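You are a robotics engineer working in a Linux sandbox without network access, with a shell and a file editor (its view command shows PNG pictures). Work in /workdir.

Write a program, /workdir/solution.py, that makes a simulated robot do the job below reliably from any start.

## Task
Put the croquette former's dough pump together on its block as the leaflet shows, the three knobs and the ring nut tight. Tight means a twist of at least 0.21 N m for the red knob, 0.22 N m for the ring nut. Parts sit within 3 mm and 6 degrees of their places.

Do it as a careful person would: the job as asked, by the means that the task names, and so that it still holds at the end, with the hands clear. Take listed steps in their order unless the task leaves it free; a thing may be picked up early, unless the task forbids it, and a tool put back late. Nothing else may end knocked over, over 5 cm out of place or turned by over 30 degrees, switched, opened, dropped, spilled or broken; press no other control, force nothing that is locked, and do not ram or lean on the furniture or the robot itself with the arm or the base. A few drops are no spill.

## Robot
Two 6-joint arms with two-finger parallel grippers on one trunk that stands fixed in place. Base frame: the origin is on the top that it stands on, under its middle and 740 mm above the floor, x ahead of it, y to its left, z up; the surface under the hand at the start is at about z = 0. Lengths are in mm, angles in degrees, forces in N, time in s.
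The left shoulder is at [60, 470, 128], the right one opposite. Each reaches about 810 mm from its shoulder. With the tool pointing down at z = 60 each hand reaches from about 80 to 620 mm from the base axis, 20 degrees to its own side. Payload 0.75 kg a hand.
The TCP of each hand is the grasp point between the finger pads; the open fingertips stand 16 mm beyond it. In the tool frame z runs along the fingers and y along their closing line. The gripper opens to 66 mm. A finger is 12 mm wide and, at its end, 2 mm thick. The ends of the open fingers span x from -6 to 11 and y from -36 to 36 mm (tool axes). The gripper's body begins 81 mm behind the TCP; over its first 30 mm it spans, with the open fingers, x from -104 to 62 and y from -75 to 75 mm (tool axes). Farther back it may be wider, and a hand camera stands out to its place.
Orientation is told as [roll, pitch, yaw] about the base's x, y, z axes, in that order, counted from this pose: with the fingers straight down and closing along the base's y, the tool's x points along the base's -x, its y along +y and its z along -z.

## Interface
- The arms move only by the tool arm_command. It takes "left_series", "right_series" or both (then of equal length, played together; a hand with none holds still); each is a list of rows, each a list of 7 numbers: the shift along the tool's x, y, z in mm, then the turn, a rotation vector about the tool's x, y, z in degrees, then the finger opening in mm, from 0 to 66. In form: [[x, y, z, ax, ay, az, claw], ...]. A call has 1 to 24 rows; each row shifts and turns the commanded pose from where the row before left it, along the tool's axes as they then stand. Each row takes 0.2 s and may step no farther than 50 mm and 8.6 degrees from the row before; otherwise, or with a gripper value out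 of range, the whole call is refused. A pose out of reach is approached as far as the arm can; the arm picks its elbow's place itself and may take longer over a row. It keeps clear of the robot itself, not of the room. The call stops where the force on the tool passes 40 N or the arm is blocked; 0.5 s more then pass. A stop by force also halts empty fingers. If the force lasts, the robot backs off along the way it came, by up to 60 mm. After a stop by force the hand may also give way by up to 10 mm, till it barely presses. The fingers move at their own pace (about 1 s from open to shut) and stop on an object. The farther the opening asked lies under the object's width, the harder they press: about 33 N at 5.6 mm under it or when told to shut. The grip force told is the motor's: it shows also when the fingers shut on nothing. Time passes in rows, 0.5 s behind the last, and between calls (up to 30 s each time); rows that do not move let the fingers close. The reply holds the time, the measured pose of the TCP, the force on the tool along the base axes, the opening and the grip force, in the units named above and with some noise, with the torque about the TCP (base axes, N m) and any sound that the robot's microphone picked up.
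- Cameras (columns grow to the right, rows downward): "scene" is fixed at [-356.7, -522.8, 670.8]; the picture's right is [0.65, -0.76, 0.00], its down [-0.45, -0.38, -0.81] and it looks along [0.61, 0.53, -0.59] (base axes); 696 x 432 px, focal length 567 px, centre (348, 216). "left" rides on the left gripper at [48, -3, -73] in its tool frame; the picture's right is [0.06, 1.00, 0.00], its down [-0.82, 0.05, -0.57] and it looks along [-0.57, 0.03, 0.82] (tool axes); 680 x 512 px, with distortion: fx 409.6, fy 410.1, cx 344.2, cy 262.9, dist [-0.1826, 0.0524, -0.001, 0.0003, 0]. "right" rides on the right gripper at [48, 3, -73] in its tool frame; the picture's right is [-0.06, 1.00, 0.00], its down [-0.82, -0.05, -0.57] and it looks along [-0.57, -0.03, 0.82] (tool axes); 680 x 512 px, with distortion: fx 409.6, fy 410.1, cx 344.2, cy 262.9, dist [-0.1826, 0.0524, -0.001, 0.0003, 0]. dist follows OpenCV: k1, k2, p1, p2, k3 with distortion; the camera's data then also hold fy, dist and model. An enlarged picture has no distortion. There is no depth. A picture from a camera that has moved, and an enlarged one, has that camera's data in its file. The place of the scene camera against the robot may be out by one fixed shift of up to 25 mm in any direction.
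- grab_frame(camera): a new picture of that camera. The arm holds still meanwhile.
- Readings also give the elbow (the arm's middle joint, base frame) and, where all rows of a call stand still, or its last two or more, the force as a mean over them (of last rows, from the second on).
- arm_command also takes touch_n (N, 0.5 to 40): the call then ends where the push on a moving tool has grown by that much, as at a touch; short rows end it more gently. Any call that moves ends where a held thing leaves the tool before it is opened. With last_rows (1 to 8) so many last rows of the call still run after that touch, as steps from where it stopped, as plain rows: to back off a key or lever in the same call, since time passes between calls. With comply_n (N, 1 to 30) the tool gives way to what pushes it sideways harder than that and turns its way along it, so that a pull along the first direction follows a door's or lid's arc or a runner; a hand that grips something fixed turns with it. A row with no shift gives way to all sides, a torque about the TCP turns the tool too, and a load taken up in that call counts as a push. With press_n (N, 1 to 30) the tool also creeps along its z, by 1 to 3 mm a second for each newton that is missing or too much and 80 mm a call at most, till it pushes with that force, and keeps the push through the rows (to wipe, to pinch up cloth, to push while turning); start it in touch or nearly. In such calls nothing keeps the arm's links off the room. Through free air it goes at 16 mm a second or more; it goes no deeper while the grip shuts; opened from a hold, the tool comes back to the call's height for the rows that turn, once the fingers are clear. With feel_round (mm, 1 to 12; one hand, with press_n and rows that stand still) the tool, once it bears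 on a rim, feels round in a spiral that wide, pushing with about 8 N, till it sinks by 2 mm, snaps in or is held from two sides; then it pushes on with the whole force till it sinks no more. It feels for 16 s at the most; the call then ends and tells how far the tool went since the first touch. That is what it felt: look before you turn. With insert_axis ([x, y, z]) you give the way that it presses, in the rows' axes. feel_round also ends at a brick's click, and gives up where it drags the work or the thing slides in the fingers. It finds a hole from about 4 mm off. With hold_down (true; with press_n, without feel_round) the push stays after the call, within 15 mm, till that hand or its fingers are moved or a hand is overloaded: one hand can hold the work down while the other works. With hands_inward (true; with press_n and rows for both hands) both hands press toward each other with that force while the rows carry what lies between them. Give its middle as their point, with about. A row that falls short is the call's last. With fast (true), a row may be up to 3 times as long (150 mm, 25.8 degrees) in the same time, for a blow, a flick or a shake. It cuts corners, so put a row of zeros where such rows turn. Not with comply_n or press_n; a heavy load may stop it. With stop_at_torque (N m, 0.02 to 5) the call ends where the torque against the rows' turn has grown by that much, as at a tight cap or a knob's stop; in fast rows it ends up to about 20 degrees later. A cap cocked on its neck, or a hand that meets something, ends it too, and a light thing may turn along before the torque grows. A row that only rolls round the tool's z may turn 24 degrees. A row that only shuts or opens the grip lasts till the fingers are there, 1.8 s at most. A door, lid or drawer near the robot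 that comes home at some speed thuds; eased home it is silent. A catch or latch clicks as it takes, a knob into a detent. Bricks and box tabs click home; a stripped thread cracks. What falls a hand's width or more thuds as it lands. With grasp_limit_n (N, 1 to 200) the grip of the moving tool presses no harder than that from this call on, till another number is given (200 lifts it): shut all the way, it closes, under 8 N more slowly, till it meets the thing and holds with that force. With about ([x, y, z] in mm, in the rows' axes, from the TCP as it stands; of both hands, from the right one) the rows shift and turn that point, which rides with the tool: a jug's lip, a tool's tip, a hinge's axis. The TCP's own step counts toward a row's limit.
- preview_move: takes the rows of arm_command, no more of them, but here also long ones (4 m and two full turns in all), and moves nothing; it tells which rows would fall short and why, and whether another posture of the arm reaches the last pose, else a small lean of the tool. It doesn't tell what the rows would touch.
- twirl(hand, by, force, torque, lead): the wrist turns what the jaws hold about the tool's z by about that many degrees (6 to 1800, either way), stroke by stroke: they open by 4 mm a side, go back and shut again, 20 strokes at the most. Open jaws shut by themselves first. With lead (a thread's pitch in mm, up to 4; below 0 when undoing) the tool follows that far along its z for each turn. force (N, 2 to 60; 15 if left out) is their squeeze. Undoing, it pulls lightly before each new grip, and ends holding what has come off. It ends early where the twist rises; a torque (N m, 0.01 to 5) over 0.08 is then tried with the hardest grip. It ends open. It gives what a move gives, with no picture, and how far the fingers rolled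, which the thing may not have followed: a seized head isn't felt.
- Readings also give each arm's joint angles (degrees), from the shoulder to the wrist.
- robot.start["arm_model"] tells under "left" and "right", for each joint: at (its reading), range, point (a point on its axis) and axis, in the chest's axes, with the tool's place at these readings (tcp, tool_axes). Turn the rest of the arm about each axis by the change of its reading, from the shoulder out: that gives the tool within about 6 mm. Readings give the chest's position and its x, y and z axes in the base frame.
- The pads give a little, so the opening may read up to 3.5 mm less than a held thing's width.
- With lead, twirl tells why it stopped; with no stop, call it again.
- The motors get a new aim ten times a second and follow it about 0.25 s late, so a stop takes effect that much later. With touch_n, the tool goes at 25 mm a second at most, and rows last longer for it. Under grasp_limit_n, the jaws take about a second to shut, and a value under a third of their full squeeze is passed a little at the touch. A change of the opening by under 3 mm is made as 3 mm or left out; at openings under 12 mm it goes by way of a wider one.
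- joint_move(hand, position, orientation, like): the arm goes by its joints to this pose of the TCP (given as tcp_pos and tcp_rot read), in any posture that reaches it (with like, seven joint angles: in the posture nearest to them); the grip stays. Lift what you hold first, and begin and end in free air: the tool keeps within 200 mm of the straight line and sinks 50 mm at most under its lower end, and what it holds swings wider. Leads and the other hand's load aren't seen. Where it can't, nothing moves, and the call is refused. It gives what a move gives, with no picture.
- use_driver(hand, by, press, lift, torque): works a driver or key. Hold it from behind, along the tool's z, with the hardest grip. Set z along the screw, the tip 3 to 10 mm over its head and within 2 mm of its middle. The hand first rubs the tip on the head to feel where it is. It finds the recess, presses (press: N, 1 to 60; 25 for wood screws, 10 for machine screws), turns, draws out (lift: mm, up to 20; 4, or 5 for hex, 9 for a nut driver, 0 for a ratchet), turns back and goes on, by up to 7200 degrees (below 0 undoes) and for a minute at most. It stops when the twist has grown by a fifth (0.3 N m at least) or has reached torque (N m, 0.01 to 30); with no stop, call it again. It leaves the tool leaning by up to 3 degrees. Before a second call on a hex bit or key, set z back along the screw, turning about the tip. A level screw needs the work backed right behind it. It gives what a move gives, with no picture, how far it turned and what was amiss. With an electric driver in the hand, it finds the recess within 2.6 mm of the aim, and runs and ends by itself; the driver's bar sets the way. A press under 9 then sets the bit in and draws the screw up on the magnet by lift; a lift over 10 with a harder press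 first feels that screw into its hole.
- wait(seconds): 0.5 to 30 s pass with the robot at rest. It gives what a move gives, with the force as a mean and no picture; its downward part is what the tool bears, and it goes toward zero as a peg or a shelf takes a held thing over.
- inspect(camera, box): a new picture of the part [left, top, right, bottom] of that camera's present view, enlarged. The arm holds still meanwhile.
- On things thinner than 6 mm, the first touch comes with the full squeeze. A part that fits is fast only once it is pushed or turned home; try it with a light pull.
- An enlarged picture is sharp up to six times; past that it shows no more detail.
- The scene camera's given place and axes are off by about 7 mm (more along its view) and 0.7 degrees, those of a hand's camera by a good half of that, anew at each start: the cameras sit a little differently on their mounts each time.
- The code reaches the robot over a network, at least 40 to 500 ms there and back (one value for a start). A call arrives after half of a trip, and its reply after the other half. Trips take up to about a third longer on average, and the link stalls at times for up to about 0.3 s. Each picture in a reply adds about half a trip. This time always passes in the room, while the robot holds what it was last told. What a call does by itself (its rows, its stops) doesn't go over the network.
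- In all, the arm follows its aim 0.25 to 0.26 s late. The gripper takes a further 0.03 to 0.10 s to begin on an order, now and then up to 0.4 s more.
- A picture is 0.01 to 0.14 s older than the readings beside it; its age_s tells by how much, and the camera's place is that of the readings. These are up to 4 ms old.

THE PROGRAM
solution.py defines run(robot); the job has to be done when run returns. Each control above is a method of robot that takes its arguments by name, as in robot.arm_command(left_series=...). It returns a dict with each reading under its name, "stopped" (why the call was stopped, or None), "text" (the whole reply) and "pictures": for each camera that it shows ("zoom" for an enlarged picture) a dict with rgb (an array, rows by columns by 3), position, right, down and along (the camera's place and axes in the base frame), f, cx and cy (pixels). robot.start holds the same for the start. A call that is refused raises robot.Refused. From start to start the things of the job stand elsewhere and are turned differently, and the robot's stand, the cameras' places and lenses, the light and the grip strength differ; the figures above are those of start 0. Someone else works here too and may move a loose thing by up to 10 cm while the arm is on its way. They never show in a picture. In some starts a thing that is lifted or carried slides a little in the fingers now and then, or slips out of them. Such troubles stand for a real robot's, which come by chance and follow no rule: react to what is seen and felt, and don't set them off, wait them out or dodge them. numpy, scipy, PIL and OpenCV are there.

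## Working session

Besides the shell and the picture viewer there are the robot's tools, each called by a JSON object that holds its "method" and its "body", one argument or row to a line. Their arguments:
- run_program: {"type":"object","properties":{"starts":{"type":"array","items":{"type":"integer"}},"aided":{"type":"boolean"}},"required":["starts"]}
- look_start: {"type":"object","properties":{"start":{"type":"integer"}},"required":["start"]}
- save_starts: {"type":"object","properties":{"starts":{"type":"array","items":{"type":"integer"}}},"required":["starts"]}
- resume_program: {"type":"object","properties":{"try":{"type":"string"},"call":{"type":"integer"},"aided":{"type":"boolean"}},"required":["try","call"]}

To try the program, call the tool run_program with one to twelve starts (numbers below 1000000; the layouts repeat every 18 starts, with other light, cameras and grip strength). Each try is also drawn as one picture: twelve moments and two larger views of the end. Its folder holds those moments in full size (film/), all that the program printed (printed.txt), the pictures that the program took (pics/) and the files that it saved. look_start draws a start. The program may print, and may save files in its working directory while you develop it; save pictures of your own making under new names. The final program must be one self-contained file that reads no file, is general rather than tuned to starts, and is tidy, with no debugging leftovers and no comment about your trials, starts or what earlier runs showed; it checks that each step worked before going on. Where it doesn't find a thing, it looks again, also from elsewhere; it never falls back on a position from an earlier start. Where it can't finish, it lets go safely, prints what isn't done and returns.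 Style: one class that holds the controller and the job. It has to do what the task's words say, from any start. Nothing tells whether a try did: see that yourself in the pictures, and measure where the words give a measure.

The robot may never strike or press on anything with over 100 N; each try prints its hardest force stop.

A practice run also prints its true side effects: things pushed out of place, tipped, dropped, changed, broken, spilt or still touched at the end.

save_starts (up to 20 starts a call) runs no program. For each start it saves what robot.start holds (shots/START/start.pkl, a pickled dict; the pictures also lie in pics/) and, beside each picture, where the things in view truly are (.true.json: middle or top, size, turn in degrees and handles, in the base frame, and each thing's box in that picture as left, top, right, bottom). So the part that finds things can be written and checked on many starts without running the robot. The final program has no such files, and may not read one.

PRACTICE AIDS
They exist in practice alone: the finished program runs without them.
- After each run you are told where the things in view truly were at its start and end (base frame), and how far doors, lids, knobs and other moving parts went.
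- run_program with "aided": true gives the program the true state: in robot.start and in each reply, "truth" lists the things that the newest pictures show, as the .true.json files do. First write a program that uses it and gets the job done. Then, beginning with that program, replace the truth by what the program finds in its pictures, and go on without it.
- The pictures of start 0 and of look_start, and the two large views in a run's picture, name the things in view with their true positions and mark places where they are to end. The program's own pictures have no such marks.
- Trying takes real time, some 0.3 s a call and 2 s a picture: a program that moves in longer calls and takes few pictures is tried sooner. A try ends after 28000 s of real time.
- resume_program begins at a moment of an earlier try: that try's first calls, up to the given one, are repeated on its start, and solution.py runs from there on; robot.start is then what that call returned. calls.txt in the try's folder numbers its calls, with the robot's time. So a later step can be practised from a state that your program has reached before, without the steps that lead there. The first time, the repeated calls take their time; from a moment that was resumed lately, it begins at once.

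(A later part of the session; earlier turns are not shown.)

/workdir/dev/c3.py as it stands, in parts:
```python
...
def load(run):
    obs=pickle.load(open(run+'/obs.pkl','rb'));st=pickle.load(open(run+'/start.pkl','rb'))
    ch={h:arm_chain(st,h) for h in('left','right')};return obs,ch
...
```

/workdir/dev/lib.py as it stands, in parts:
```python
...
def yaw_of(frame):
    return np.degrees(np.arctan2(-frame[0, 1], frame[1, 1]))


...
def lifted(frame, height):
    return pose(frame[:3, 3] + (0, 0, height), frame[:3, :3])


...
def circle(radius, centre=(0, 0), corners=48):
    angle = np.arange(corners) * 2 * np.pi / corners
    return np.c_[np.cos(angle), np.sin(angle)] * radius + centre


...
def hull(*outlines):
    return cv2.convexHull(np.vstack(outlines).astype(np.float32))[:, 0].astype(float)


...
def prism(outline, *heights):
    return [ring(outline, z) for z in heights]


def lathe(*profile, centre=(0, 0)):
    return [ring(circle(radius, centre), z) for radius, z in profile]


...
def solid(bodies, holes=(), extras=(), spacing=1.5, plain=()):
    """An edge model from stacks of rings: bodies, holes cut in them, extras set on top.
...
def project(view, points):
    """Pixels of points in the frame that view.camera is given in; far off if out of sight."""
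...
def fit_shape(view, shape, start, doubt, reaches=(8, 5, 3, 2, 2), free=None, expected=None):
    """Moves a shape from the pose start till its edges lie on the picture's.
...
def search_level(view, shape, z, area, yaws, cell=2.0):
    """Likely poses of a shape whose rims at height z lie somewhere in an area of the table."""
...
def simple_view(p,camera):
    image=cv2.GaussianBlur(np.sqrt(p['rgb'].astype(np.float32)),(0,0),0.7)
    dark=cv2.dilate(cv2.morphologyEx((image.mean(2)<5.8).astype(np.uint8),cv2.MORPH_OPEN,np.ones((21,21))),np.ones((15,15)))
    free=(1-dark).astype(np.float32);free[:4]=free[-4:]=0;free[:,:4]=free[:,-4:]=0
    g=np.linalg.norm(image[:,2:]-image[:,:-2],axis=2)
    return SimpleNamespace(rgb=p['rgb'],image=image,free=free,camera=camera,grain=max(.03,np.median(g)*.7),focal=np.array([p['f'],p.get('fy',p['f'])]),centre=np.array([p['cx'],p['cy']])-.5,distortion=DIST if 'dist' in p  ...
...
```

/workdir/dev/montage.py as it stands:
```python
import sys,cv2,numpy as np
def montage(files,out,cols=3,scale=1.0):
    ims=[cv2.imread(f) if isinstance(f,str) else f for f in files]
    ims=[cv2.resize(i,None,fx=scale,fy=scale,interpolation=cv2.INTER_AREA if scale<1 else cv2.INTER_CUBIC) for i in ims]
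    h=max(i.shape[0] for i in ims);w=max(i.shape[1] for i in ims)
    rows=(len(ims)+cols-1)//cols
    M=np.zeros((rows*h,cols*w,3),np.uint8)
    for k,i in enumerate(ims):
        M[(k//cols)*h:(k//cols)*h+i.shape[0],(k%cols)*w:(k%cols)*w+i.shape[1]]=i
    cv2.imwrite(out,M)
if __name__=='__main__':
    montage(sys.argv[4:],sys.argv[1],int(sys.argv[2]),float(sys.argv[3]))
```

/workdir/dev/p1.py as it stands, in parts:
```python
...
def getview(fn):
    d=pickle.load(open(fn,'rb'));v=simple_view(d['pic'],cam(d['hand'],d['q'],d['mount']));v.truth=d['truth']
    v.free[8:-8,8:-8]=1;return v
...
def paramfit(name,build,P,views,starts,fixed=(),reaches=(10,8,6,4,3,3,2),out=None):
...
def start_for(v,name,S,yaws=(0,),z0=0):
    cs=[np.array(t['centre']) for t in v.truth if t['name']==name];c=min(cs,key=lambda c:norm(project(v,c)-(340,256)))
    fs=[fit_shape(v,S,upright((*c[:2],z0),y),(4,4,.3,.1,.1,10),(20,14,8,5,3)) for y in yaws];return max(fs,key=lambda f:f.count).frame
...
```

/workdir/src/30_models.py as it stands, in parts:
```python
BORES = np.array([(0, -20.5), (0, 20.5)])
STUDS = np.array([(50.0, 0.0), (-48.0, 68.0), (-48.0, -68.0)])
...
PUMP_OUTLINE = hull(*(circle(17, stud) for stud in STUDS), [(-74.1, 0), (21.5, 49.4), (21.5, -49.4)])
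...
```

```bash
cd /workdir; cat dev/e4.py dev/c3.py dev/p1.py
```

```text
class X:
    def __init__(s,robot):
        s.robot=robot;s.r=robot.start;s.arms={};s.n=0;s.log=[];s.out=open('out.txt','w')
        for h in('left','right'):
            a=SimpleNamespace(name=h,chain=arm_chain(robot.start,h),claw=66,slack=np.zeros(6),sag=np.zeros(6),play=JOINT_PLAY.copy())
            a.mount=inv(read_pose(robot.start,h))@pic_pose(robot.start['pictures'][h]);s.arms[h]=a
        s.take(robot.start)
    def take(s,r):
        s.r=r
        if 'truth' in r: s.truth=r['truth']
        for h,a in s.arms.items():
            a.read=read_pose(r,h);q=np.array(r[h+'_joint angles'])[JOINTS];a.q=solve_angles(a.chain,a.read,q)
            if a.q is None: a.q=q
    def anchor(s,a):
        q=a.q.copy();s.take(s.robot.joint_move(hand=a.name,position=s.r[a.name+'_tcp_pos'],orientation=s.r[a.name+'_tcp_rot'],like=s.r[a.name+'_joint angles']))
        a.slack=np.sign(a.q-q)*a.play*(np.abs(a.q-q)>.15);a.sag=q-a.q-a.slack
    def path(s,a,goal):
        az=lambda T:np.degrees(np.arctan2(*(T[:2,3]-a.chain.points[0,:2])[::-1]))
        ys=[az(T)+wrap(yaw_of(T)-az(T)) for T in(a.read,goal)]
        tl=[turn_of(T[:3,:3]@hand_pose((0,0,0),y)[:3,:3].T) for T,y in zip((a.read,goal),ys)]
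        n=int(max(norm(goal[:3,3]-a.read[:3,3])/35,np.hypot(ys[1]-ys[0],norm(tl[1]-tl[0]))/6.5))+1
        return [nudged(hand_pose(a.read[:3,3]*(1-f)+goal[:3,3]*f,ys[0]*(1-f)+ys[1]*f),np.r_[0,0,0,tl[0]*(1-f)+tl[1]*f]) for f in np.arange(1,n+1)/n]
    def move(s,a,goal,tag=''):
        q=a.q;slack=a.slack.copy();cmd=forward(a.chain,q+a.sag+slack)[0];rows=[];q0=q;s0=a.slack.copy();lag0=a.sag+a.slack
        for T in s.path(a,goal):
            qn=solve_angles(a.chain,T,q)
            if qn is None or qn[2]<18 or (np.abs(qn-a.chain.limits.mean(1))>np.ptp(a.chain.limits,axis=1)/2-3).any(): print('no ik',tag,file=s.out);return False
            slack=np.where(np.abs(qn-q)>.03,np.sign(qn-q)*a.play,slack);q=qn
            nxt=forward(a.chain,q+a.sag+slack)[0];d=inv(cmd)@nxt;cmd=nxt
            k=1 if norm(d[:3,3])<49 and norm(turn_of(d))<8.5 else 2
            rows+=[[*map(float,d[:3,3]/k),*map(float,turn_of(d)/k),a.claw]]*k
        rows.append([0,0,0,0,0,0,a.claw]);short=False
        for i in range(0,len(rows),24):
            s.take(s.robot.arm_command(**{a.name+'_series':rows[i:i+24]}));short|='out of reach' in s.r['text'] or bool(s.r['stopped'])
        a.slack=slack
        if not short: a.sag=q+a.sag-a.q
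        print(a.name[0],tag,'short' if short else '','err',step_between(goal,a.read),'sag',a.sag,'slack',np.sign(slack),'q',a.q.round(),file=s.out,flush=True)
        s.log.append((a.name,a.q.copy(),a.sag.copy(),slack.copy(),short))
        return not short
    def shot(s,a,name,box=None):
        r=s.robot.grab_frame(camera=a.name) if box is None else s.robot.inspect(camera=a.name,box=[int(b) for b in box])
        p=list(r['pictures'].values())[0]
        pickle.dump(dict(pic=p,r={k:v for k,v in s.r.items() if k!='pictures'},hand=a.name,q=a.q,slack=a.slack,mount=a.mount,truth=r.get('truth'),claw=a.claw),open(name+'.pkl','wb'))
        s.truth=r.get('truth')
        return simple_view(p,a.read@a.mount)
    def aim(s,a,target,dist,yaw,pitch,ang=20):
        T=hand_pose((0,0,0),yaw,pitch);d=T[:3,:3]@[-np.sin(np.radians(ang)),0,np.cos(np.radians(ang))]
        T[:3,3]=np.array(target)-d*dist-T[:3,:3]@a.mount[:3,3];return T
def run(robot):
    s=X(robot);B=block_shape();L,R=s.arms['left'],s.arms['right']
    pickle.dump({k:v for k,v in robot.start.items() if k!='pictures'},open('start.pkl','wb'))
    truth0=robot.start['truth']
    for a in(L,R): s.anchor(a)
    s.move(L,hand_pose((260,400,270),0));C=None
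    for a,sg in((R,-1),(L,1)):
        s.move(a,s.aim(a,(300,20,38),330,-sg*60,0),'first');v=s.shot(a,a.name+'_b0')
        if C is None:
            c=search_level(v,B,BLOCK_Z,((150,450),(-200,200)),range(-180,180,5))
            f=max([fit_shape(v,B,f,(30,30,30,6,6,6),(14,10,7,5,3,2,2)) for f in c[:3]],key=lambda f:f.count);C=f.frame[:3,3]+(0,0,30);print('block',step_between(np.eye(4),f.frame),f.support)
        k=1
        for yaw,pitch,dist in[(-10,0,230),(-130,0,230),(-70,0,170),(-60,-25,250),(-95,0,210),(-35,0,190)]:
            s.move(a,s.aim(a,C+(0,sg*20,0),dist,sg*yaw,pitch),'near');s.shot(a,a.name+'_b%d'%k);k+=1
        for p,dy,pitch in[((430,170,130),0,0),((450,300,140),-15,0),((330,300,130),20,-10),((330,450,160),0,-12),((220,380,140),-10,-10),((160,260,130),15,-5),((240,190,250),-20,0),((190,150,140),0,0),((400,120,150),10,10)]:
            p=np.array(p)*(1,sg,1);yaw=np.degrees(np.arctan2(*(C-p)[1::-1]))+dy
            if s.move(a,hand_pose(p,yaw,pitch),'far'):
                u=project(SimpleNamespace(camera=a.read@a.mount,focal=410,centre=np.array([344,263]),distortion=DIST),C);w=410*135/norm(C-(a.read@a.mount)[:3,3])
                s.shot(a,a.name+'_b%d'%k,(max(0,u[0]-w),max(0,u[1]-w*.75),min(680,u[0]+w),min(512,u[1]+w*.75)));k+=1
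        s.move(a,s.aim(a,C+(0,sg*20,0),150,-sg*70,0,35),'fingers')
        for claw in(66,45,25,8):
            a.claw=claw;s.take(robot.arm_command(**{a.name+'_series':[[0,0,0,0,0,0,claw]]*3}));s.shot(a,a.name+'_f%d'%claw)
        a.claw=66
        if PARTS:
            done=set()
            for t in truth0:
                if t['name'] in done or t['name'] in('leaflet','shaft block') or t['centre'][1]*sg<0 or norm(t['centre'][:2])<170: continue
                done.add(t['name']);nm=t['name'].split()[-1];c=np.array(t['centre'])
                for j,(dy,pitch) in enumerate([(0,12),(50,-5),(0,-35)]):
                    c=min([np.array(u['centre']) for u in (s.truth or []) if u['name']==t['name']]+[c+1e3],key=lambda x:norm(x-c)) if any(u['name']==t['name'] and norm(np.array(u['centre'])-c)<120 for u in s.truth or []) else c
                    yaw=np.degrees(np.arctan2(*(c[:2]-a.chain.points[0,:2])[::-1]))+dy*sg
                    s.move(a,lifted(a.read,max(0,130-a.read[2,3])));T=s.aim(a,c,250 if nm=='cover' else 165,yaw,pitch)
                    if s.move(a,lifted(T,40),nm) and s.move(a,T,nm): s.shot(a,'%s_%s%d'%(a.name,nm,j),(130,0,550,310) if nm=='cover' else (230,70,460,240))
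            s.move(a,lifted(a.read,60))
        s.move(a,hand_pose((260,400*sg,270),0))
    pickle.dump(s.log,open('log.pkl','wb'))
from lib import *
from c2 import torques
def calib(obs,ch,x0=None):
    S=np.array([2]*6+[4,4,4,.5,.5,.5])
    def cam(x,h,q,mount):
        p=x[3:].reshape(2,-1)[int(h=='right')];return forward(ch[h],q+p[:6])[0]@nudged(mount,p[6:])
    def res(x,raw=False):
        Bk=upright((*x[:2],0),x[2]);r=[];E=[]
        for o in obs:
            e=step_between(Bk,cam(x,o['h'],o['q'],o['mount'])@inv(o['camera'])@o['frame']);E.append(e)
            r.append(np.linalg.solve(np.linalg.cholesky(inv(o['info'])*4+np.diag([.4,.4,.4,.08,.08,.08])**2),e))
        return np.array(E) if raw else np.r_[np.concatenate(r),x[3:]/np.r_[S,S]]
    s=least_squares(res,np.r_[obs[0]['frame'][:2,3],0,np.zeros(24)],x_scale='jac')
    return s.x,res(s.x,True),lambda h,q,m:cam(s.x,h,q,m)
def load(run):
    obs=pickle.load(open(run+'/obs.pkl','rb'));st=pickle.load(open(run+'/start.pkl','rb'))
    ch={h:arm_chain(st,h) for h in('left','right')};return obs,ch
if __name__=='__main__':
    run=sys.argv[1];obs,ch=load(run);x,E,cam=calib(obs,ch);B=block_shape();obs=[]
    for fn in sorted(glob.glob(run+'/*_b[0-9]*.pkl')):
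        d=pickle.load(open(fn,'rb'));h=d['hand'];v=simple_view(d['pic'],cam(h,d['q'],d['mount']))
        f=fit_shape(v,B,upright((*x[:2],0),x[2]),(30,30,30,6,6,6),(14,10,7,5,3,2,2,2))
        if f.support>.6: obs.append(dict(h=h,k=fn,q=d['q'],slack=d['slack'],mount=d['mount'],camera=v.camera,frame=f.frame,info=f.information))
        else: print('bad',fn,f.support)
    pickle.dump(obs,open(run+'/obs.pkl','wb'));x,E,cam=calib(obs,ch);print(x,np.sqrt((E**2).mean(0)))
    d=pickle.load(open(run+'/left_f66.pkl','rb'));M=nudged(d['mount'],x[9:15])
    pts={66:[(209,169),(213,205),(490,185),(482,222),(106,511),(561,511),(0,225),(679,256)],45:[(254,170),(256,207),(447,182),(441,219),(168,511),(511,511),(80,221),(679,274)],25:[(297,172),(297,210),(406,178),(401,216),(224,511),(452,511),(90,246),(620,279)],8:[(334,174),(333,212),(370,176),(367,214),(286,511),(391,511),(150,244),(585,277)]}
    for i in range(4):
        def r(X):
            return np.concatenate([project(simple_view(d['pic'],M),X+[0,(-1 if i<2 else 1)*(w-.1)/2,0])-pts[w][i] for w in pts])
        s=least_squares(r,[0,0,16.]);print(i,s.x,s.fun)
    print([pickle.load(open(run+f'/left_f{w}.pkl','rb'))['r']['left_gripper_width'] for w in pts])
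    v=simple_view(d['pic'],M)
    for w in pts:
        for i,sg in((4,-1),(5,1)):
            ray=cv2.undistortPoints(((np.array([[pts[w][i]]],float)-v.centre)/v.focal),np.eye(3),DIST)[0,0];ray=M[:3,:3]@[*ray,1];print(w,M[:3,3]+ray*(sg*w/2-M[1,3])/ray[1],end=' ')
        for i in(6,7):
            ray=cv2.undistortPoints(((np.array([[pts[w][i]]],float)-v.centre)/v.focal),np.eye(3),DIST)[0,0];ray=M[:3,:3]@[*ray,1];X=M[:3,3]+ray*(-30-M[2,3])/ray[2];print(X-[0,np.sign(X[1])*w/2,0],end=' ')
        print()
from lib import *
from c3 import *
from montage import montage
run='runs/005_start3';obs,ch=load(run);x,E,cam=calib(obs,ch)
def getview(fn):
    d=pickle.load(open(fn,'rb'));v=simple_view(d['pic'],cam(d['hand'],d['q'],d['mount']));v.truth=d['truth']
    v.free[8:-8,8:-8]=1;return v
def gear_outline(r0,w0,r1,w1,r2,w2):
    pts=[]
    a0=np.arcsin(w0/r0)
    for k in range(8):
        R=turn((0,0,45*k))[:2,:2]
        t=[(r0*np.cos(a0),-w0),(r1,-w1),(r2,-w2),(r2,w2),(r1,w1),(r0*np.cos(a0),w0),(r0*np.cos(np.pi/8),r0*np.sin(np.pi/8))]
        pts+=list(np.array(t)@R.T)
    return np.array(pts)
def lobes(r,a,b=0):
    t=np.arange(72)*np.pi/36;return np.c_[np.cos(t),np.sin(t)]*(r+a*np.cos(6*t)+b*np.cos(12*t))[:,None]
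def paramfit(name,build,P,views,starts,fixed=(),reaches=(10,8,6,4,3,3,2),out=None):
    P=dict(P);keys=[k for k in P if k not in fixed];frames=list(starts);P0=dict(P)
    def stacks(P):
        b,h=build(SimpleNamespace(**P));return b,h
    def items(P):
        b,h=stacks(P);rings=[r for s in b+h for r in s]
        return rings,[(sum(len(t) for t in b[:i])+j) for i,s in enumerate(b) for j in range(len(s)-1)]
    for reach in reaches:
        b,h=stacks(P);S=solid(b,h,spacing=.8);rings,walls=items(P);M=[]
        off=np.cumsum([0]+[len(r) for r in rings]);V=np.vstack(rings)
        for v,F in zip(views,frames):
            eye=apply(inv(F),v.camera[:3,3]);I=[]
            for o,r in zip(off,rings):
                n=len(r)
                for i in range(n):
                    m=max(1,int(norm(r[i]-r[(i+1)%n])/1.))
                    I+=[(o+i,o+(i+1)%n,(k+.5)/m) for k in range(m)]
            for w in walls:
                lo,hi=rings[w],rings[w+1];nr=np.cross(np.roll(lo,-1,0)-lo,hi-lo);fc=(nr*(eye-lo)).sum(1)>0
                m=int(abs(hi[0,2]-lo[0,2])/.7)
                for i in np.flatnonzero(fc!=np.roll(fc,1)): I+=[(off[w]+i,off[w+1]+i,(k+.5)/m) for k in range(m)]
            I=np.array(I);a,c,f=I[:,0].astype(int),I[:,1].astype(int),I[:,2:]
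            X=V[a]*(1-f)+V[c]*f;ray=eye-X;ray/=norm(ray,axis=1)[:,None];path=X[:,None]+ray[:,None]*np.arange(1,80,.5)[:,None]
            ok=(relief_at(S,path)<=np.maximum(path[...,2],0)).all(1)
            px=project(v,apply(F,X));t=project(v,apply(F,X+(V[c]-V[a])*.01))-px;t/=norm(t,axis=1)[:,None]+1e-12;n=np.c_[-t[:,1],t[:,0]]
            o,s=nearest_edges(v,px,n,reach);ok&=(s>2.5*v.grain)&(sample(v.free,px[None])[0]>.9)
            M.append((a[ok],c[ok],f[ok],(px+n*o[:,None])[ok],n[ok]))
        def res(x):
            Q=dict(P);Q.update(zip(keys,x));V=np.vstack(items(Q)[0]);r=[];pr=[]
            for v,F,(a,c,f,px,n),d in zip(views,frames,M,x[len(keys):].reshape(-1,6)):
                G=nudged(F,d);e=((project(v,apply(G,V[a]*(1-f)+V[c]*f))-px)*n).sum(1);r.append(e/np.sqrt(np.sqrt(1+(e/(.3*reach))**2)*np.sqrt(1+(e/(.3*reach))**2)))
                t=turn_of(G@inv(upright((0,0,0),yaw_of(G))));pr+=[G[2,3]/.08,t[0]/.03,t[1]/.03,d[5]*.1]
            return np.r_[np.concatenate(r),pr,(x[:len(keys)]-[P0[k] for k in keys])*.3]
        s=least_squares(res,np.r_[[P[k] for k in keys],np.zeros(6*len(views))],max_nfev=8,diff_step=None,x_scale='jac')
        P.update(zip(keys,s.x));frames=[nudged(F,d) for F,d in zip(frames,s.x[len(keys):].reshape(-1,6))]
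    print(name,{k:round(float(v),2) for k,v in P.items()},'med',np.median(np.abs(s.fun)).round(2),[F[:3,3].round(1).tolist()+[round(yaw_of(F),1)] for F in frames])
    b,h=stacks(P);S=solid(b,h,spacing=.8)
    return [overlay(v,[(S,F)])[40:470,120:560] for v,F in zip(views,frames)]
def start_for(v,name,S,yaws=(0,),z0=0):
    cs=[np.array(t['centre']) for t in v.truth if t['name']==name];c=min(cs,key=lambda c:norm(project(v,c)-(340,256)))
    fs=[fit_shape(v,S,upright((*c[:2],z0),y),(4,4,.3,.1,.1,10),(20,14,8,5,3)) for y in yaws];return max(fs,key=lambda f:f.count).frame
if __name__=='__main__':
    ims=[]
    def do(name,short,build,P,hand,fixed=(),yaws=(0,),z0=0):
        vs=[getview(f) for f in sorted(glob.glob(f'{run}/{hand}_{short}?.pkl'))];b,h=build(SimpleNamespace(**P));S=solid(b,h,spacing=.8)
        vs=[v for v in vs if any(t['name']==name and norm(project(v,np.array(t['centre']))-(340,256))<150 for t in v.truth)]
        r=paramfit(short,build,P,vs,[start_for(v,name,S,yaws,z0) for v in vs],fixed);ims.extend([r[0],r[-1]])
    do('filling tube','tube',lambda p:([lathe((p.rf,0),(p.rf,p.zf)),lathe((p.r,p.zf),(p.r,p.zc),(p.rt,p.h))],[lathe((p.ri,5),(p.ri,p.h))]),dict(rf=13,zf=4,r=4.5,zc=45,rt=3.7,h=48,ri=3.1),'left')
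    do('dough nozzle','nozzle',lambda p:([lathe((p.rs,0),(p.rs,p.z0)),lathe((p.rf,p.z0),(p.rf,p.z1)),lathe((p.r,p.z1),(p.r,p.zc),(p.rt,p.h))],[lathe((p.ri,0),(p.ri,p.h))]),dict(rs=13,z0=5,z1=8,rf=18,r=12,zc=24,rt=9,h=36,ri=6.8),'right')
    do('nozzle seal','seal',lambda p:([lathe((p.r,0),(p.r,p.h))],[lathe((p.ri,0),(p.ri,p.zc),(p.rc,p.h))]),dict(r=12.5,h=5,ri=5.6,zc=4,rc=6.6),'right')
    do('pump gear','gear',lambda p:([[ring(gear_outline(p.r0,p.w0,p.r1,p.w1,p.r2,p.w2),0),ring(gear_outline(p.r0,p.w0,p.r1,p.w1,p.r2,p.w2),p.zc),ring(gear_outline(p.r0,p.w0-p.c,p.r1,p.w1-p.c,p.r2-p.c2,p.w2*.4),p.zt)],lathe((p.rh,p.zt),(p.rh,p.h))],[lathe((p.ri,0),(p.ri,30.8),(p.rc,p.h))]),dict(r0=15.3,w0=3.5,r1=19.5,w1=3.5,r2=24.5,w2=1.3,zc=15.5,zt=17,c=.8,c2=.8,rh=10.5,h=32,ri=5.4,rc=6.5),'right',yaws=range(0,45,9))
    do('red knob','knob',lambda p:([lathe((p.rn,0),(p.rn,p.z0)),[ring(lobes(p.r,p.a,p.b),p.z0),ring(lobes(p.r,p.a,p.b),p.z1),ring(lobes(p.r-p.c,p.a,p.b),p.h)]],[]),dict(rn=8,z0=10,r=14.6,a=1.2,b=0.01,z1=21,c=1.2,h=23),'left',yaws=range(0,60,10))
    montage(ims,'view/a.png',4)
```

View /workdir/start0/pics/000_scene.png

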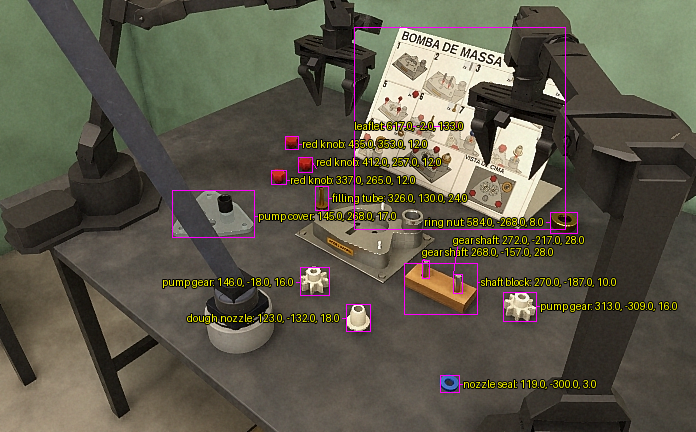

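```bash
cd /workdir; cat dev/montage.py dev/show.py; ls view runs/003_start0 runs/005_start3 | tr '\n' ' '; python3 - <<'E'
import json,glob
for s in (0,):
    for f in sorted(glob.glob(f'shots/{s}/pics/*scene.true.json')):
        print(open(f).read()[:3500])
E
```

```text
import sys,cv2,numpy as np
def montage(files,out,cols=3,scale=1.0):
    ims=[cv2.imread(f) if isinstance(f,str) else f for f in files]
    ims=[cv2.resize(i,None,fx=scale,fy=scale,interpolation=cv2.INTER_AREA if scale<1 else cv2.INTER_CUBIC) for i in ims]
    h=max(i.shape[0] for i in ims);w=max(i.shape[1] for i in ims)
    rows=(len(ims)+cols-1)//cols
    M=np.zeros((rows*h,cols*w,3),np.uint8)
    for k,i in enumerate(ims):
        M[(k//cols)*h:(k//cols)*h+i.shape[0],(k%cols)*w:(k%cols)*w+i.shape[1]]=i
    cv2.imwrite(out,M)
if __name__=='__main__':
    montage(sys.argv[4:],sys.argv[1],int(sys.argv[2]),float(sys.argv[3]))
import sys,pickle
from montage import montage
montage([pickle.load(open(f,'rb'))['pic']['rgb'][...,::-1].copy() for f in sys.argv[4:]],sys.argv[1],int(sys.argv[2]),float(sys.argv[3]))
runs/003_start0: bl0.pkl bl0.png bl0z.pkl bl0z.png bl1.pkl bl1.png bl10.pkl bl10.png bl10z.pkl bl10z.png bl11.pkl bl11.png bl11z.pkl bl11z.png bl12.pkl bl12.png bl12z.pkl bl12z.png bl1z.pkl bl1z.png bl2.pkl bl2.png bl2z.pkl bl2z.png bl3.pkl bl3.png bl3z.pkl bl3z.png bl4.pkl bl4.png bl4z.pkl bl4z.png bl5.pkl bl5.png bl5z.pkl bl5z.png bl6.pkl bl6.png bl6z.pkl bl6z.png bl7.pkl bl7.png bl7z.pkl bl7z.png bl8.pkl bl8.png bl8z.pkl bl8z.png bl9.pkl bl9.png bl9z.pkl bl9z.png calls.txt cover0.pkl cover0.png cover0z.pkl cover0z.png cover1.pkl cover1.png cover1z.pkl cover1z.png film film.png gear0.pkl gear0.png gear0z.pkl gear0z.png gear1.pkl gear1.png gear1z.pkl gear1z.png knob0.pkl knob0.png knob0z.pkl knob0z.png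 knob1.pkl knob1.png knob1z.pkl knob1z.png log.pkl nozzle0.pkl nozzle0.png nozzle0z.pkl nozzle0z.png nozzle1.pkl nozzle1.png nozzle1z.pkl nozzle1z.png nut0.pkl nut0.png nut0z.pkl nut0z.png nut1.pkl nut1.png nut1z.pkl nut1z.png pics printed.txt seal0.pkl seal0.png seal0z.pkl seal0z.png seal1.pkl seal1.png seal1z.pkl seal1z.png shaft0.pkl shaft0.png shaft0z.pkl shaft0z.png shaft1.pkl shaft1.png shaft1z.pkl shaft1z.png solution.py tube0.pkl tube0.png tube0z.pkl tube0z.png tube1.pkl tube1.png tube1z.pkl tube1z.png  runs/005_start3: calls.txt film film.png left_b0.pkl left_b1.pkl left_b10.pkl left_b11.pkl left_b12.pkl left_b13.pkl left_b14.pkl left_b15.pkl left_b2.pkl left_b3.pkl left_b4.pkl left_b5.pkl left_b6.pkl left_b7.pkl left_b8.pkl left_b9.pkl left_cover0.pkl left_cover1.pkl left_f25.pkl left_f45.pkl left_f66.pkl left_f8.pkl left_knob1.pkl left_knob2.pkl left_tube0.pkl left_tube1.pkl left_tube2.pkl log.pkl obs.pkl out.txt pics printed.txt right_b0.pkl right_b1.pkl right_b10.pkl right_b11.pkl right_b12.pkl right_b13.pkl right_b14.pkl right_b15.pkl right_b2.pkl right_b3.pkl right_b4.pkl right_b5.pkl right_b6.pkl right_b7.pkl right_b8.pkl right_b9.pkl right_f25.pkl right_f45.pkl right_f66.pkl right_f8.pkl right_gear0.pkl right_gear1.pkl right_gear2.pkl right_nozzle0.pkl right_nozzle1.pkl right_nozzle2.pkl right_seal1.pkl right_seal2.pkl right_shaft0.pkl right_shaft1.pkl right_shaft2.pkl solution.py start.pkl  view: a.png b.png {"time_s": 0.0, "things": [{"name": "gear shaft", "centre": [268.0, -157.0, 28.0], "size": [10.0, 10.0, 47.0], "yaw": -87.0, "tilt": 0, "foot_top_z": [4.0, 51.0], "box": [422, 260, 429, 278]}, {"name": "pump gear", "centre": [313.0, -309.0, 16.0], "size": [49.0, 49.0, 32.0], "yaw": 154.0, "tilt": 0, "foot_top_z": [0.0, 32.0], "box": [503, 292, 536,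 321]}, {"name": "gear shaft", "centre": [272.0, -217.0, 28.0], "size": [10.0, 10.0, 47.0], "yaw": -87.0, "tilt": 0, "foot_top_z": [4.0, 51.0], "box": [453, 274, 462, 293]}, {"name": "pump gear", "centre": [146.0, -18.0, 16.0], "size": [49.0, 49.0, 32.0], "yaw": 122.0, "tilt": 0, "foot_top_z": [0.0, 32.0], "box": [300, 267, 329, 295]}, {"name": "pump cover", "centre": [145.0, 268.0, 17.0], "size": [170.0, 141.0, 34.0], "yaw": 81.0, "tilt": 0, "foot_top_z": [0.0, 34.0], "box": [172, 190, 254, 237]}, {"name": "filling tube", "centre": [326.0, 130.0, 24.0], "size": [26.0, 26.0, 48.0], "yaw": 161.0, "tilt": 0, "foot_top_z": [0.0, 48.0], "box": [315, 186, 328, 210]}, {"name": "nozzle seal", "centre": [119.0, -300.0, 3.0], "size": [25.0, 25.0, 5.0], "yaw": -151.0, "tilt": 0, "foot_top_z": [0.0, 5.0], "box": [440, 375, 459, 392]}, {"name": "dough nozzle", "centre": [123.0, -132.0, 18.0], "size": [36.0, 36.0, 36.0], "yaw": -121.0, "tilt": 0, "foot_top_z": [0.0, 36.0], "box": [346, 304, 370, 331]}, {"name": "red knob", "centre": [337.0, 265.0, 12.0], "size": [30.0, 31.0, 23.0], "yaw": 37.0, "tilt": 0, "foot_top_z": [0.0, 23.0], "box": [271, 170, 286, 184]}, {"name": "red knob", "centre": [412.0, 257.0, 12.0], "size": [30.0, 31.0, 23.0], "yaw": 120.0, "tilt": 0, "foot_top_z": [0.0, 23.0], "box": [298, 157, 312, 172]}, {"name": "red knob", "centre": [465.0, 353.0, 12.0], "size": [30.0, 31.0, 23.0], "yaw": -119.0, "tilt": 0, "foot_top_z": [0.0, 23.0], "box": [285, 136, 298, 149]}, {"name": "ring nut", "centre": [584.0, -268.0, 8.0], "size": [48.0, 48.0, 16.0], "yaw": 153.0, "tilt": 0, "foot_top_z": [0.0, 16.0], "box": [550, 212, 577, 233]}, {"name": "shaft block", "centre": [270.0, -187.0, 10.0], "size": [110.0, 45.0, 20.0], "yaw": -87.0, "tilt": 0, "foot_top_z": [0.0, 20.0], "box":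 [404, 263, 477, 314]}, {"name": "leaflet", "centre": [617.0, -2.0, 133.0], "size": [420.0, 193.0, 265.0], "yaw": -92.0, "tilt": 0, "foot_top_z": [0.0, 265.0], "box": [354, 27, 565, 229]}]}
```

```bash
cd /workdir; python3 dev/show.py view/a.png 3 0.9 runs/003_start0/nut0z.pkl runs/003_start0/nut1z.pkl runs/005_start3/right_shaft0.pkl runs/005_start3/right_shaft2.pkl runs/005_start3/left_cover0.pkl runs/005_start3/left_cover1.pkl 2>&1 | tail -3; python3 - <<'E'
import pickle
d=pickle.load(open('/workdir/runs/003_start0/nut0z.pkl','rb'));print(d.keys())
E
```

```text
dict_keys(['pic', 'r'])
```

View /workdir/view/a.png

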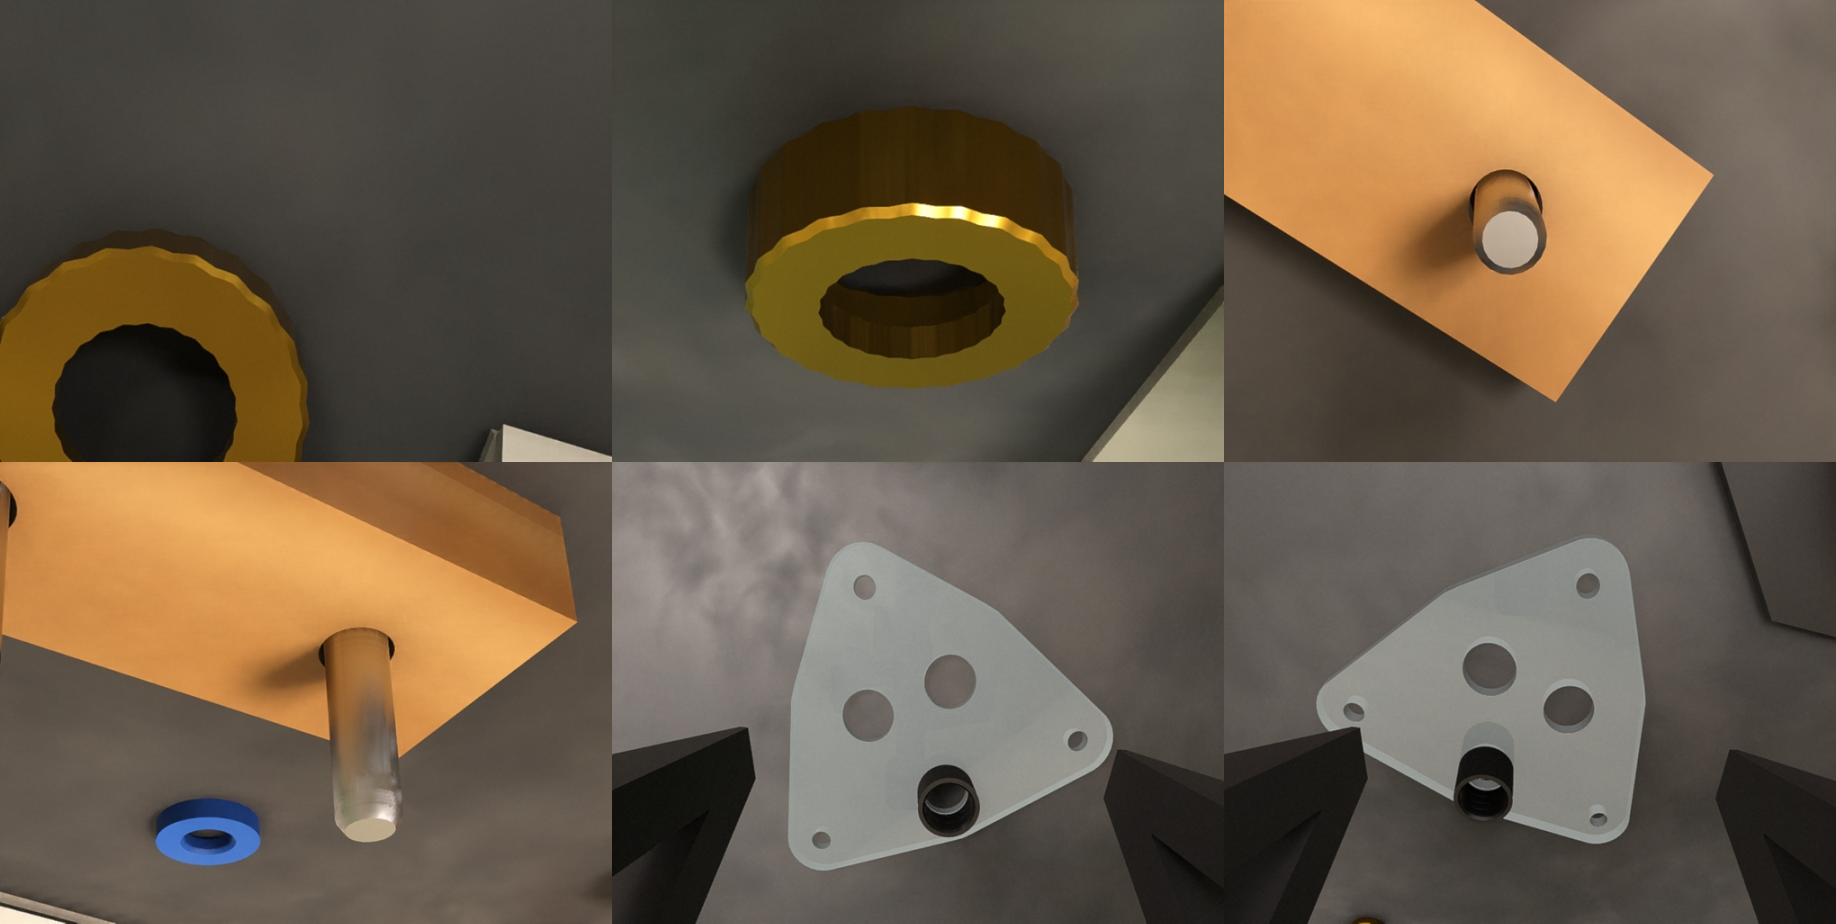

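```bash
cd /workdir; cat > dev/p2.py <<'E'
from p1 import *
import p1
ims=[]
# shift calibrated z so truth heights hold
def getview2(fn):
    v=getview(fn);v.camera=lifted(v.camera,1.0);return v
def do(name,short,build,P,hand,fixed=(),yaws=(0,),z0=0,crop=True):
    vs=[getview2(f) for f in sorted(glob.glob(f'{run}/{hand}_{short}?.pkl'))];b,h=build(SimpleNamespace(**P));S=solid(b,h,spacing=.8)
    vs=[v for v in vs if any(t['name']==name and norm(project(v,np.array(t['centre']))-(340,256))<150 for t in v.truth)]
    r=paramfit(short,build,P,vs,[start_for(v,name,S,yaws,z0) for v in vs],fixed);ims.extend([r[0],r[-1]])
do('dough nozzle','nozzle',lambda p:([lathe((p.rs,0),(p.rs,p.z0)),lathe((p.rf,p.z0),(p.rf,p.z1)),lathe((p.r,p.z1),(p.r,p.zc),(p.rt,p.h))],[lathe((p.ri,0),(p.ri,p.h))]),dict(rs=12.9,z0=7,z1=10,rf=18,r=12,zc=26,rt=9.6,h=36,ri=7),'right')
do('gear shaft','shaft',lambda p:([lathe((p.r,20),(p.r,p.zc),(p.rt,p.h))],[]),dict(r=5,zc=49,rt=3.6,h=51),'right')
def cov(p):
    o=hull(*(circle(p.r,s) for s in STUDS),[(p.xb,0),(p.xs,p.ys),(p.xs,-p.ys)])
    return ([prism(PUMP_OUTLINE,0,p.t),lathe((p.rt,p.t),(p.rt,p.h),centre=(p.xt,0))],[*(prism(circle(p.rh,b),0,p.t) for b in BORES),*(prism(circle(p.rs,b),0,p.t) for b in STUDS),prism(circle(p.ri,(p.xt,0)),0,p.h)])
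P=dict(r=17,xb=-74.1,xs=21.5,ys=49.4,t=8,rt=12,h=34,xt=-48,rh=11.8,rs=5,ri=10)
vs=[getview2(f) for f in sorted(glob.glob(f'{run}/left_cover?.pkl'))];b,h=cov(SimpleNamespace(**P));S=solid(b,h,spacing=1.5)
st=[]
for v in vs:
    v.free=simple_view(dict(rgb=v.rgb,f=1,cx=1,cy=1),None).free
    v.free[300:420,280:440]=1
    t=[t for t in v.truth if t['name']=='pump cover'][0];print(t)
    c=np.array(t['centre'])
    fs=search_level(v,S,8,((c[0]-30,c[0]+30),(c[1]-30,c[1]+30)),range(-180,180,5))
    f=fit_shape(v,S,fs[0],(5,5,.3,.1,.1,10),(14,10,7,5,3));print(f.support,f.frame[:3,3],yaw_of(f.frame));st.append(f.frame)
r=paramfit('cover',cov,P,vs,st,fixed=('r','xb','xs','ys'));ims+=r
montage(ims,'view/a.png',3,1.4)
E
cd /workdir; PYTHONPATH=dev python3 dev/p2.py
```

```text
Traceback (most recent call last):
  File "/workdir/dev/p2.py", line 1, in <module>
    from p1 import *
  File "/workdir/dev/p1.py", line 1, in <module>
    from lib import *
  File "/workdir/dev/lib.py", line 10, in <module>
    import cv2
ModuleNotFoundError: No module named 'cv2'
```

View /workdir/view/a.png

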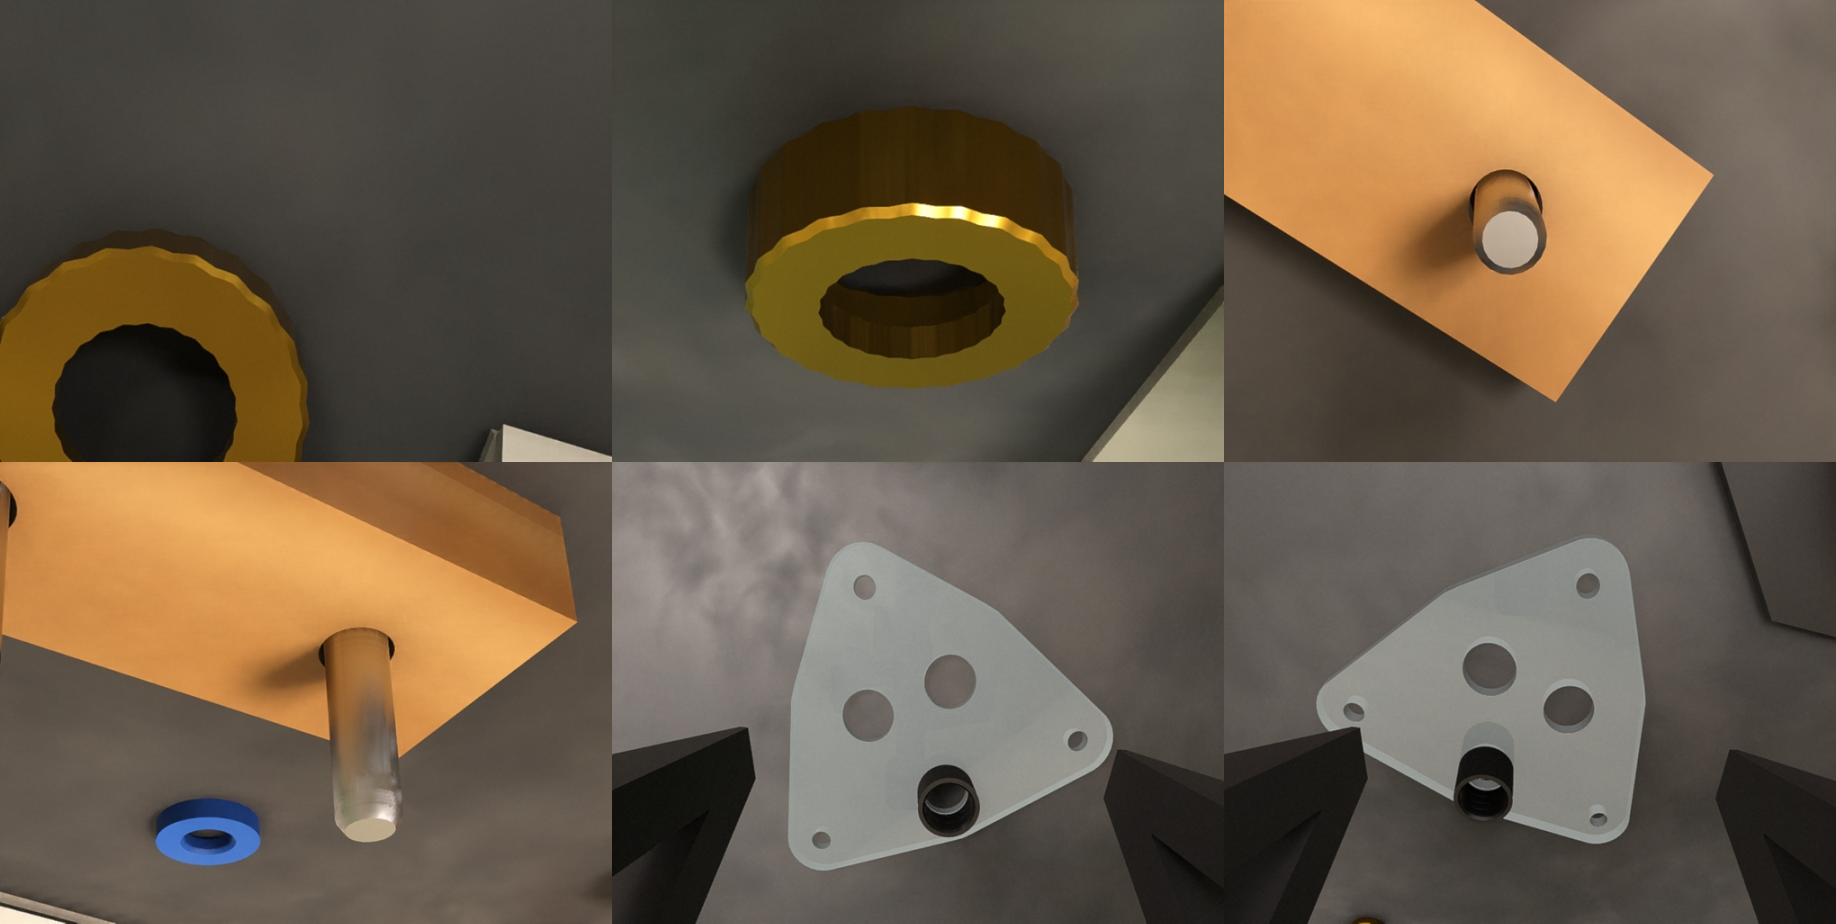

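```bash
cd /workdir; time python3 dev/p2.py
```

```text
nozzle {'rs': 12.9, 'z0': 5.74, 'z1': 8.83, 'rf': 18.33, 'r': 12.22, 'zc': 25.45, 'rt': 9.68, 'h': 35.62, 'ri': 7.01} med 0.2 [[390.4, -294.5, -0.0, np.float64(4.0)], [390.7, -294.6, 0.0, np.float64(5.3)], [392.4, -293.4, -0.0, np.float64(3.3)]]
shaft {'r': 5.02, 'zc': 49.71, 'rt': 3.7, 'h': 51.74} med 0.25 [[371.6, -104.9, -0.0, np.float64(13.9)], [372.8, -103.7, 0.0, np.float64(-19.7)], [372.0, -103.7, -0.0, np.float64(-13.9)]]
{'name': 'pump cover', 'centre': [218.0, 335.0, 17.0], 'size': [170.0, 141.0, 34.0], 'yaw': 75.0, 'tilt': 0, 'foot_top_z': [0.0, 34.0]}
0.8627187079407806 [215.64 337.17   1.73] 164.57566660343034
{'name': 'pump cover', 'centre': [218.0, 335.0, 17.0], 'size': [170.0, 141.0, 34.0], 'yaw': 75.0, 'tilt': 0, 'foot_top_z': [0.0, 34.0]}
0.8510928961748634 [214.65 336.85   1.04] 164.69644035335745
cover {'r': 17.0, 'xb': -74.1, 'xs': 21.5, 'ys': 49.4, 't': 9.58, 'rt': 13.93, 'h': 35.47, 'xt': -48.19, 'rh': 11.92, 'rs': 4.73, 'ri': 11.9} med 0.19 [[215.6, 337.2, 0.2, np.float64(164.6)], [214.5, 336.8, -0.1, np.float64(164.7)]]
real	0m5.616s
user	0m9.040s
sys	0m0.127s
```

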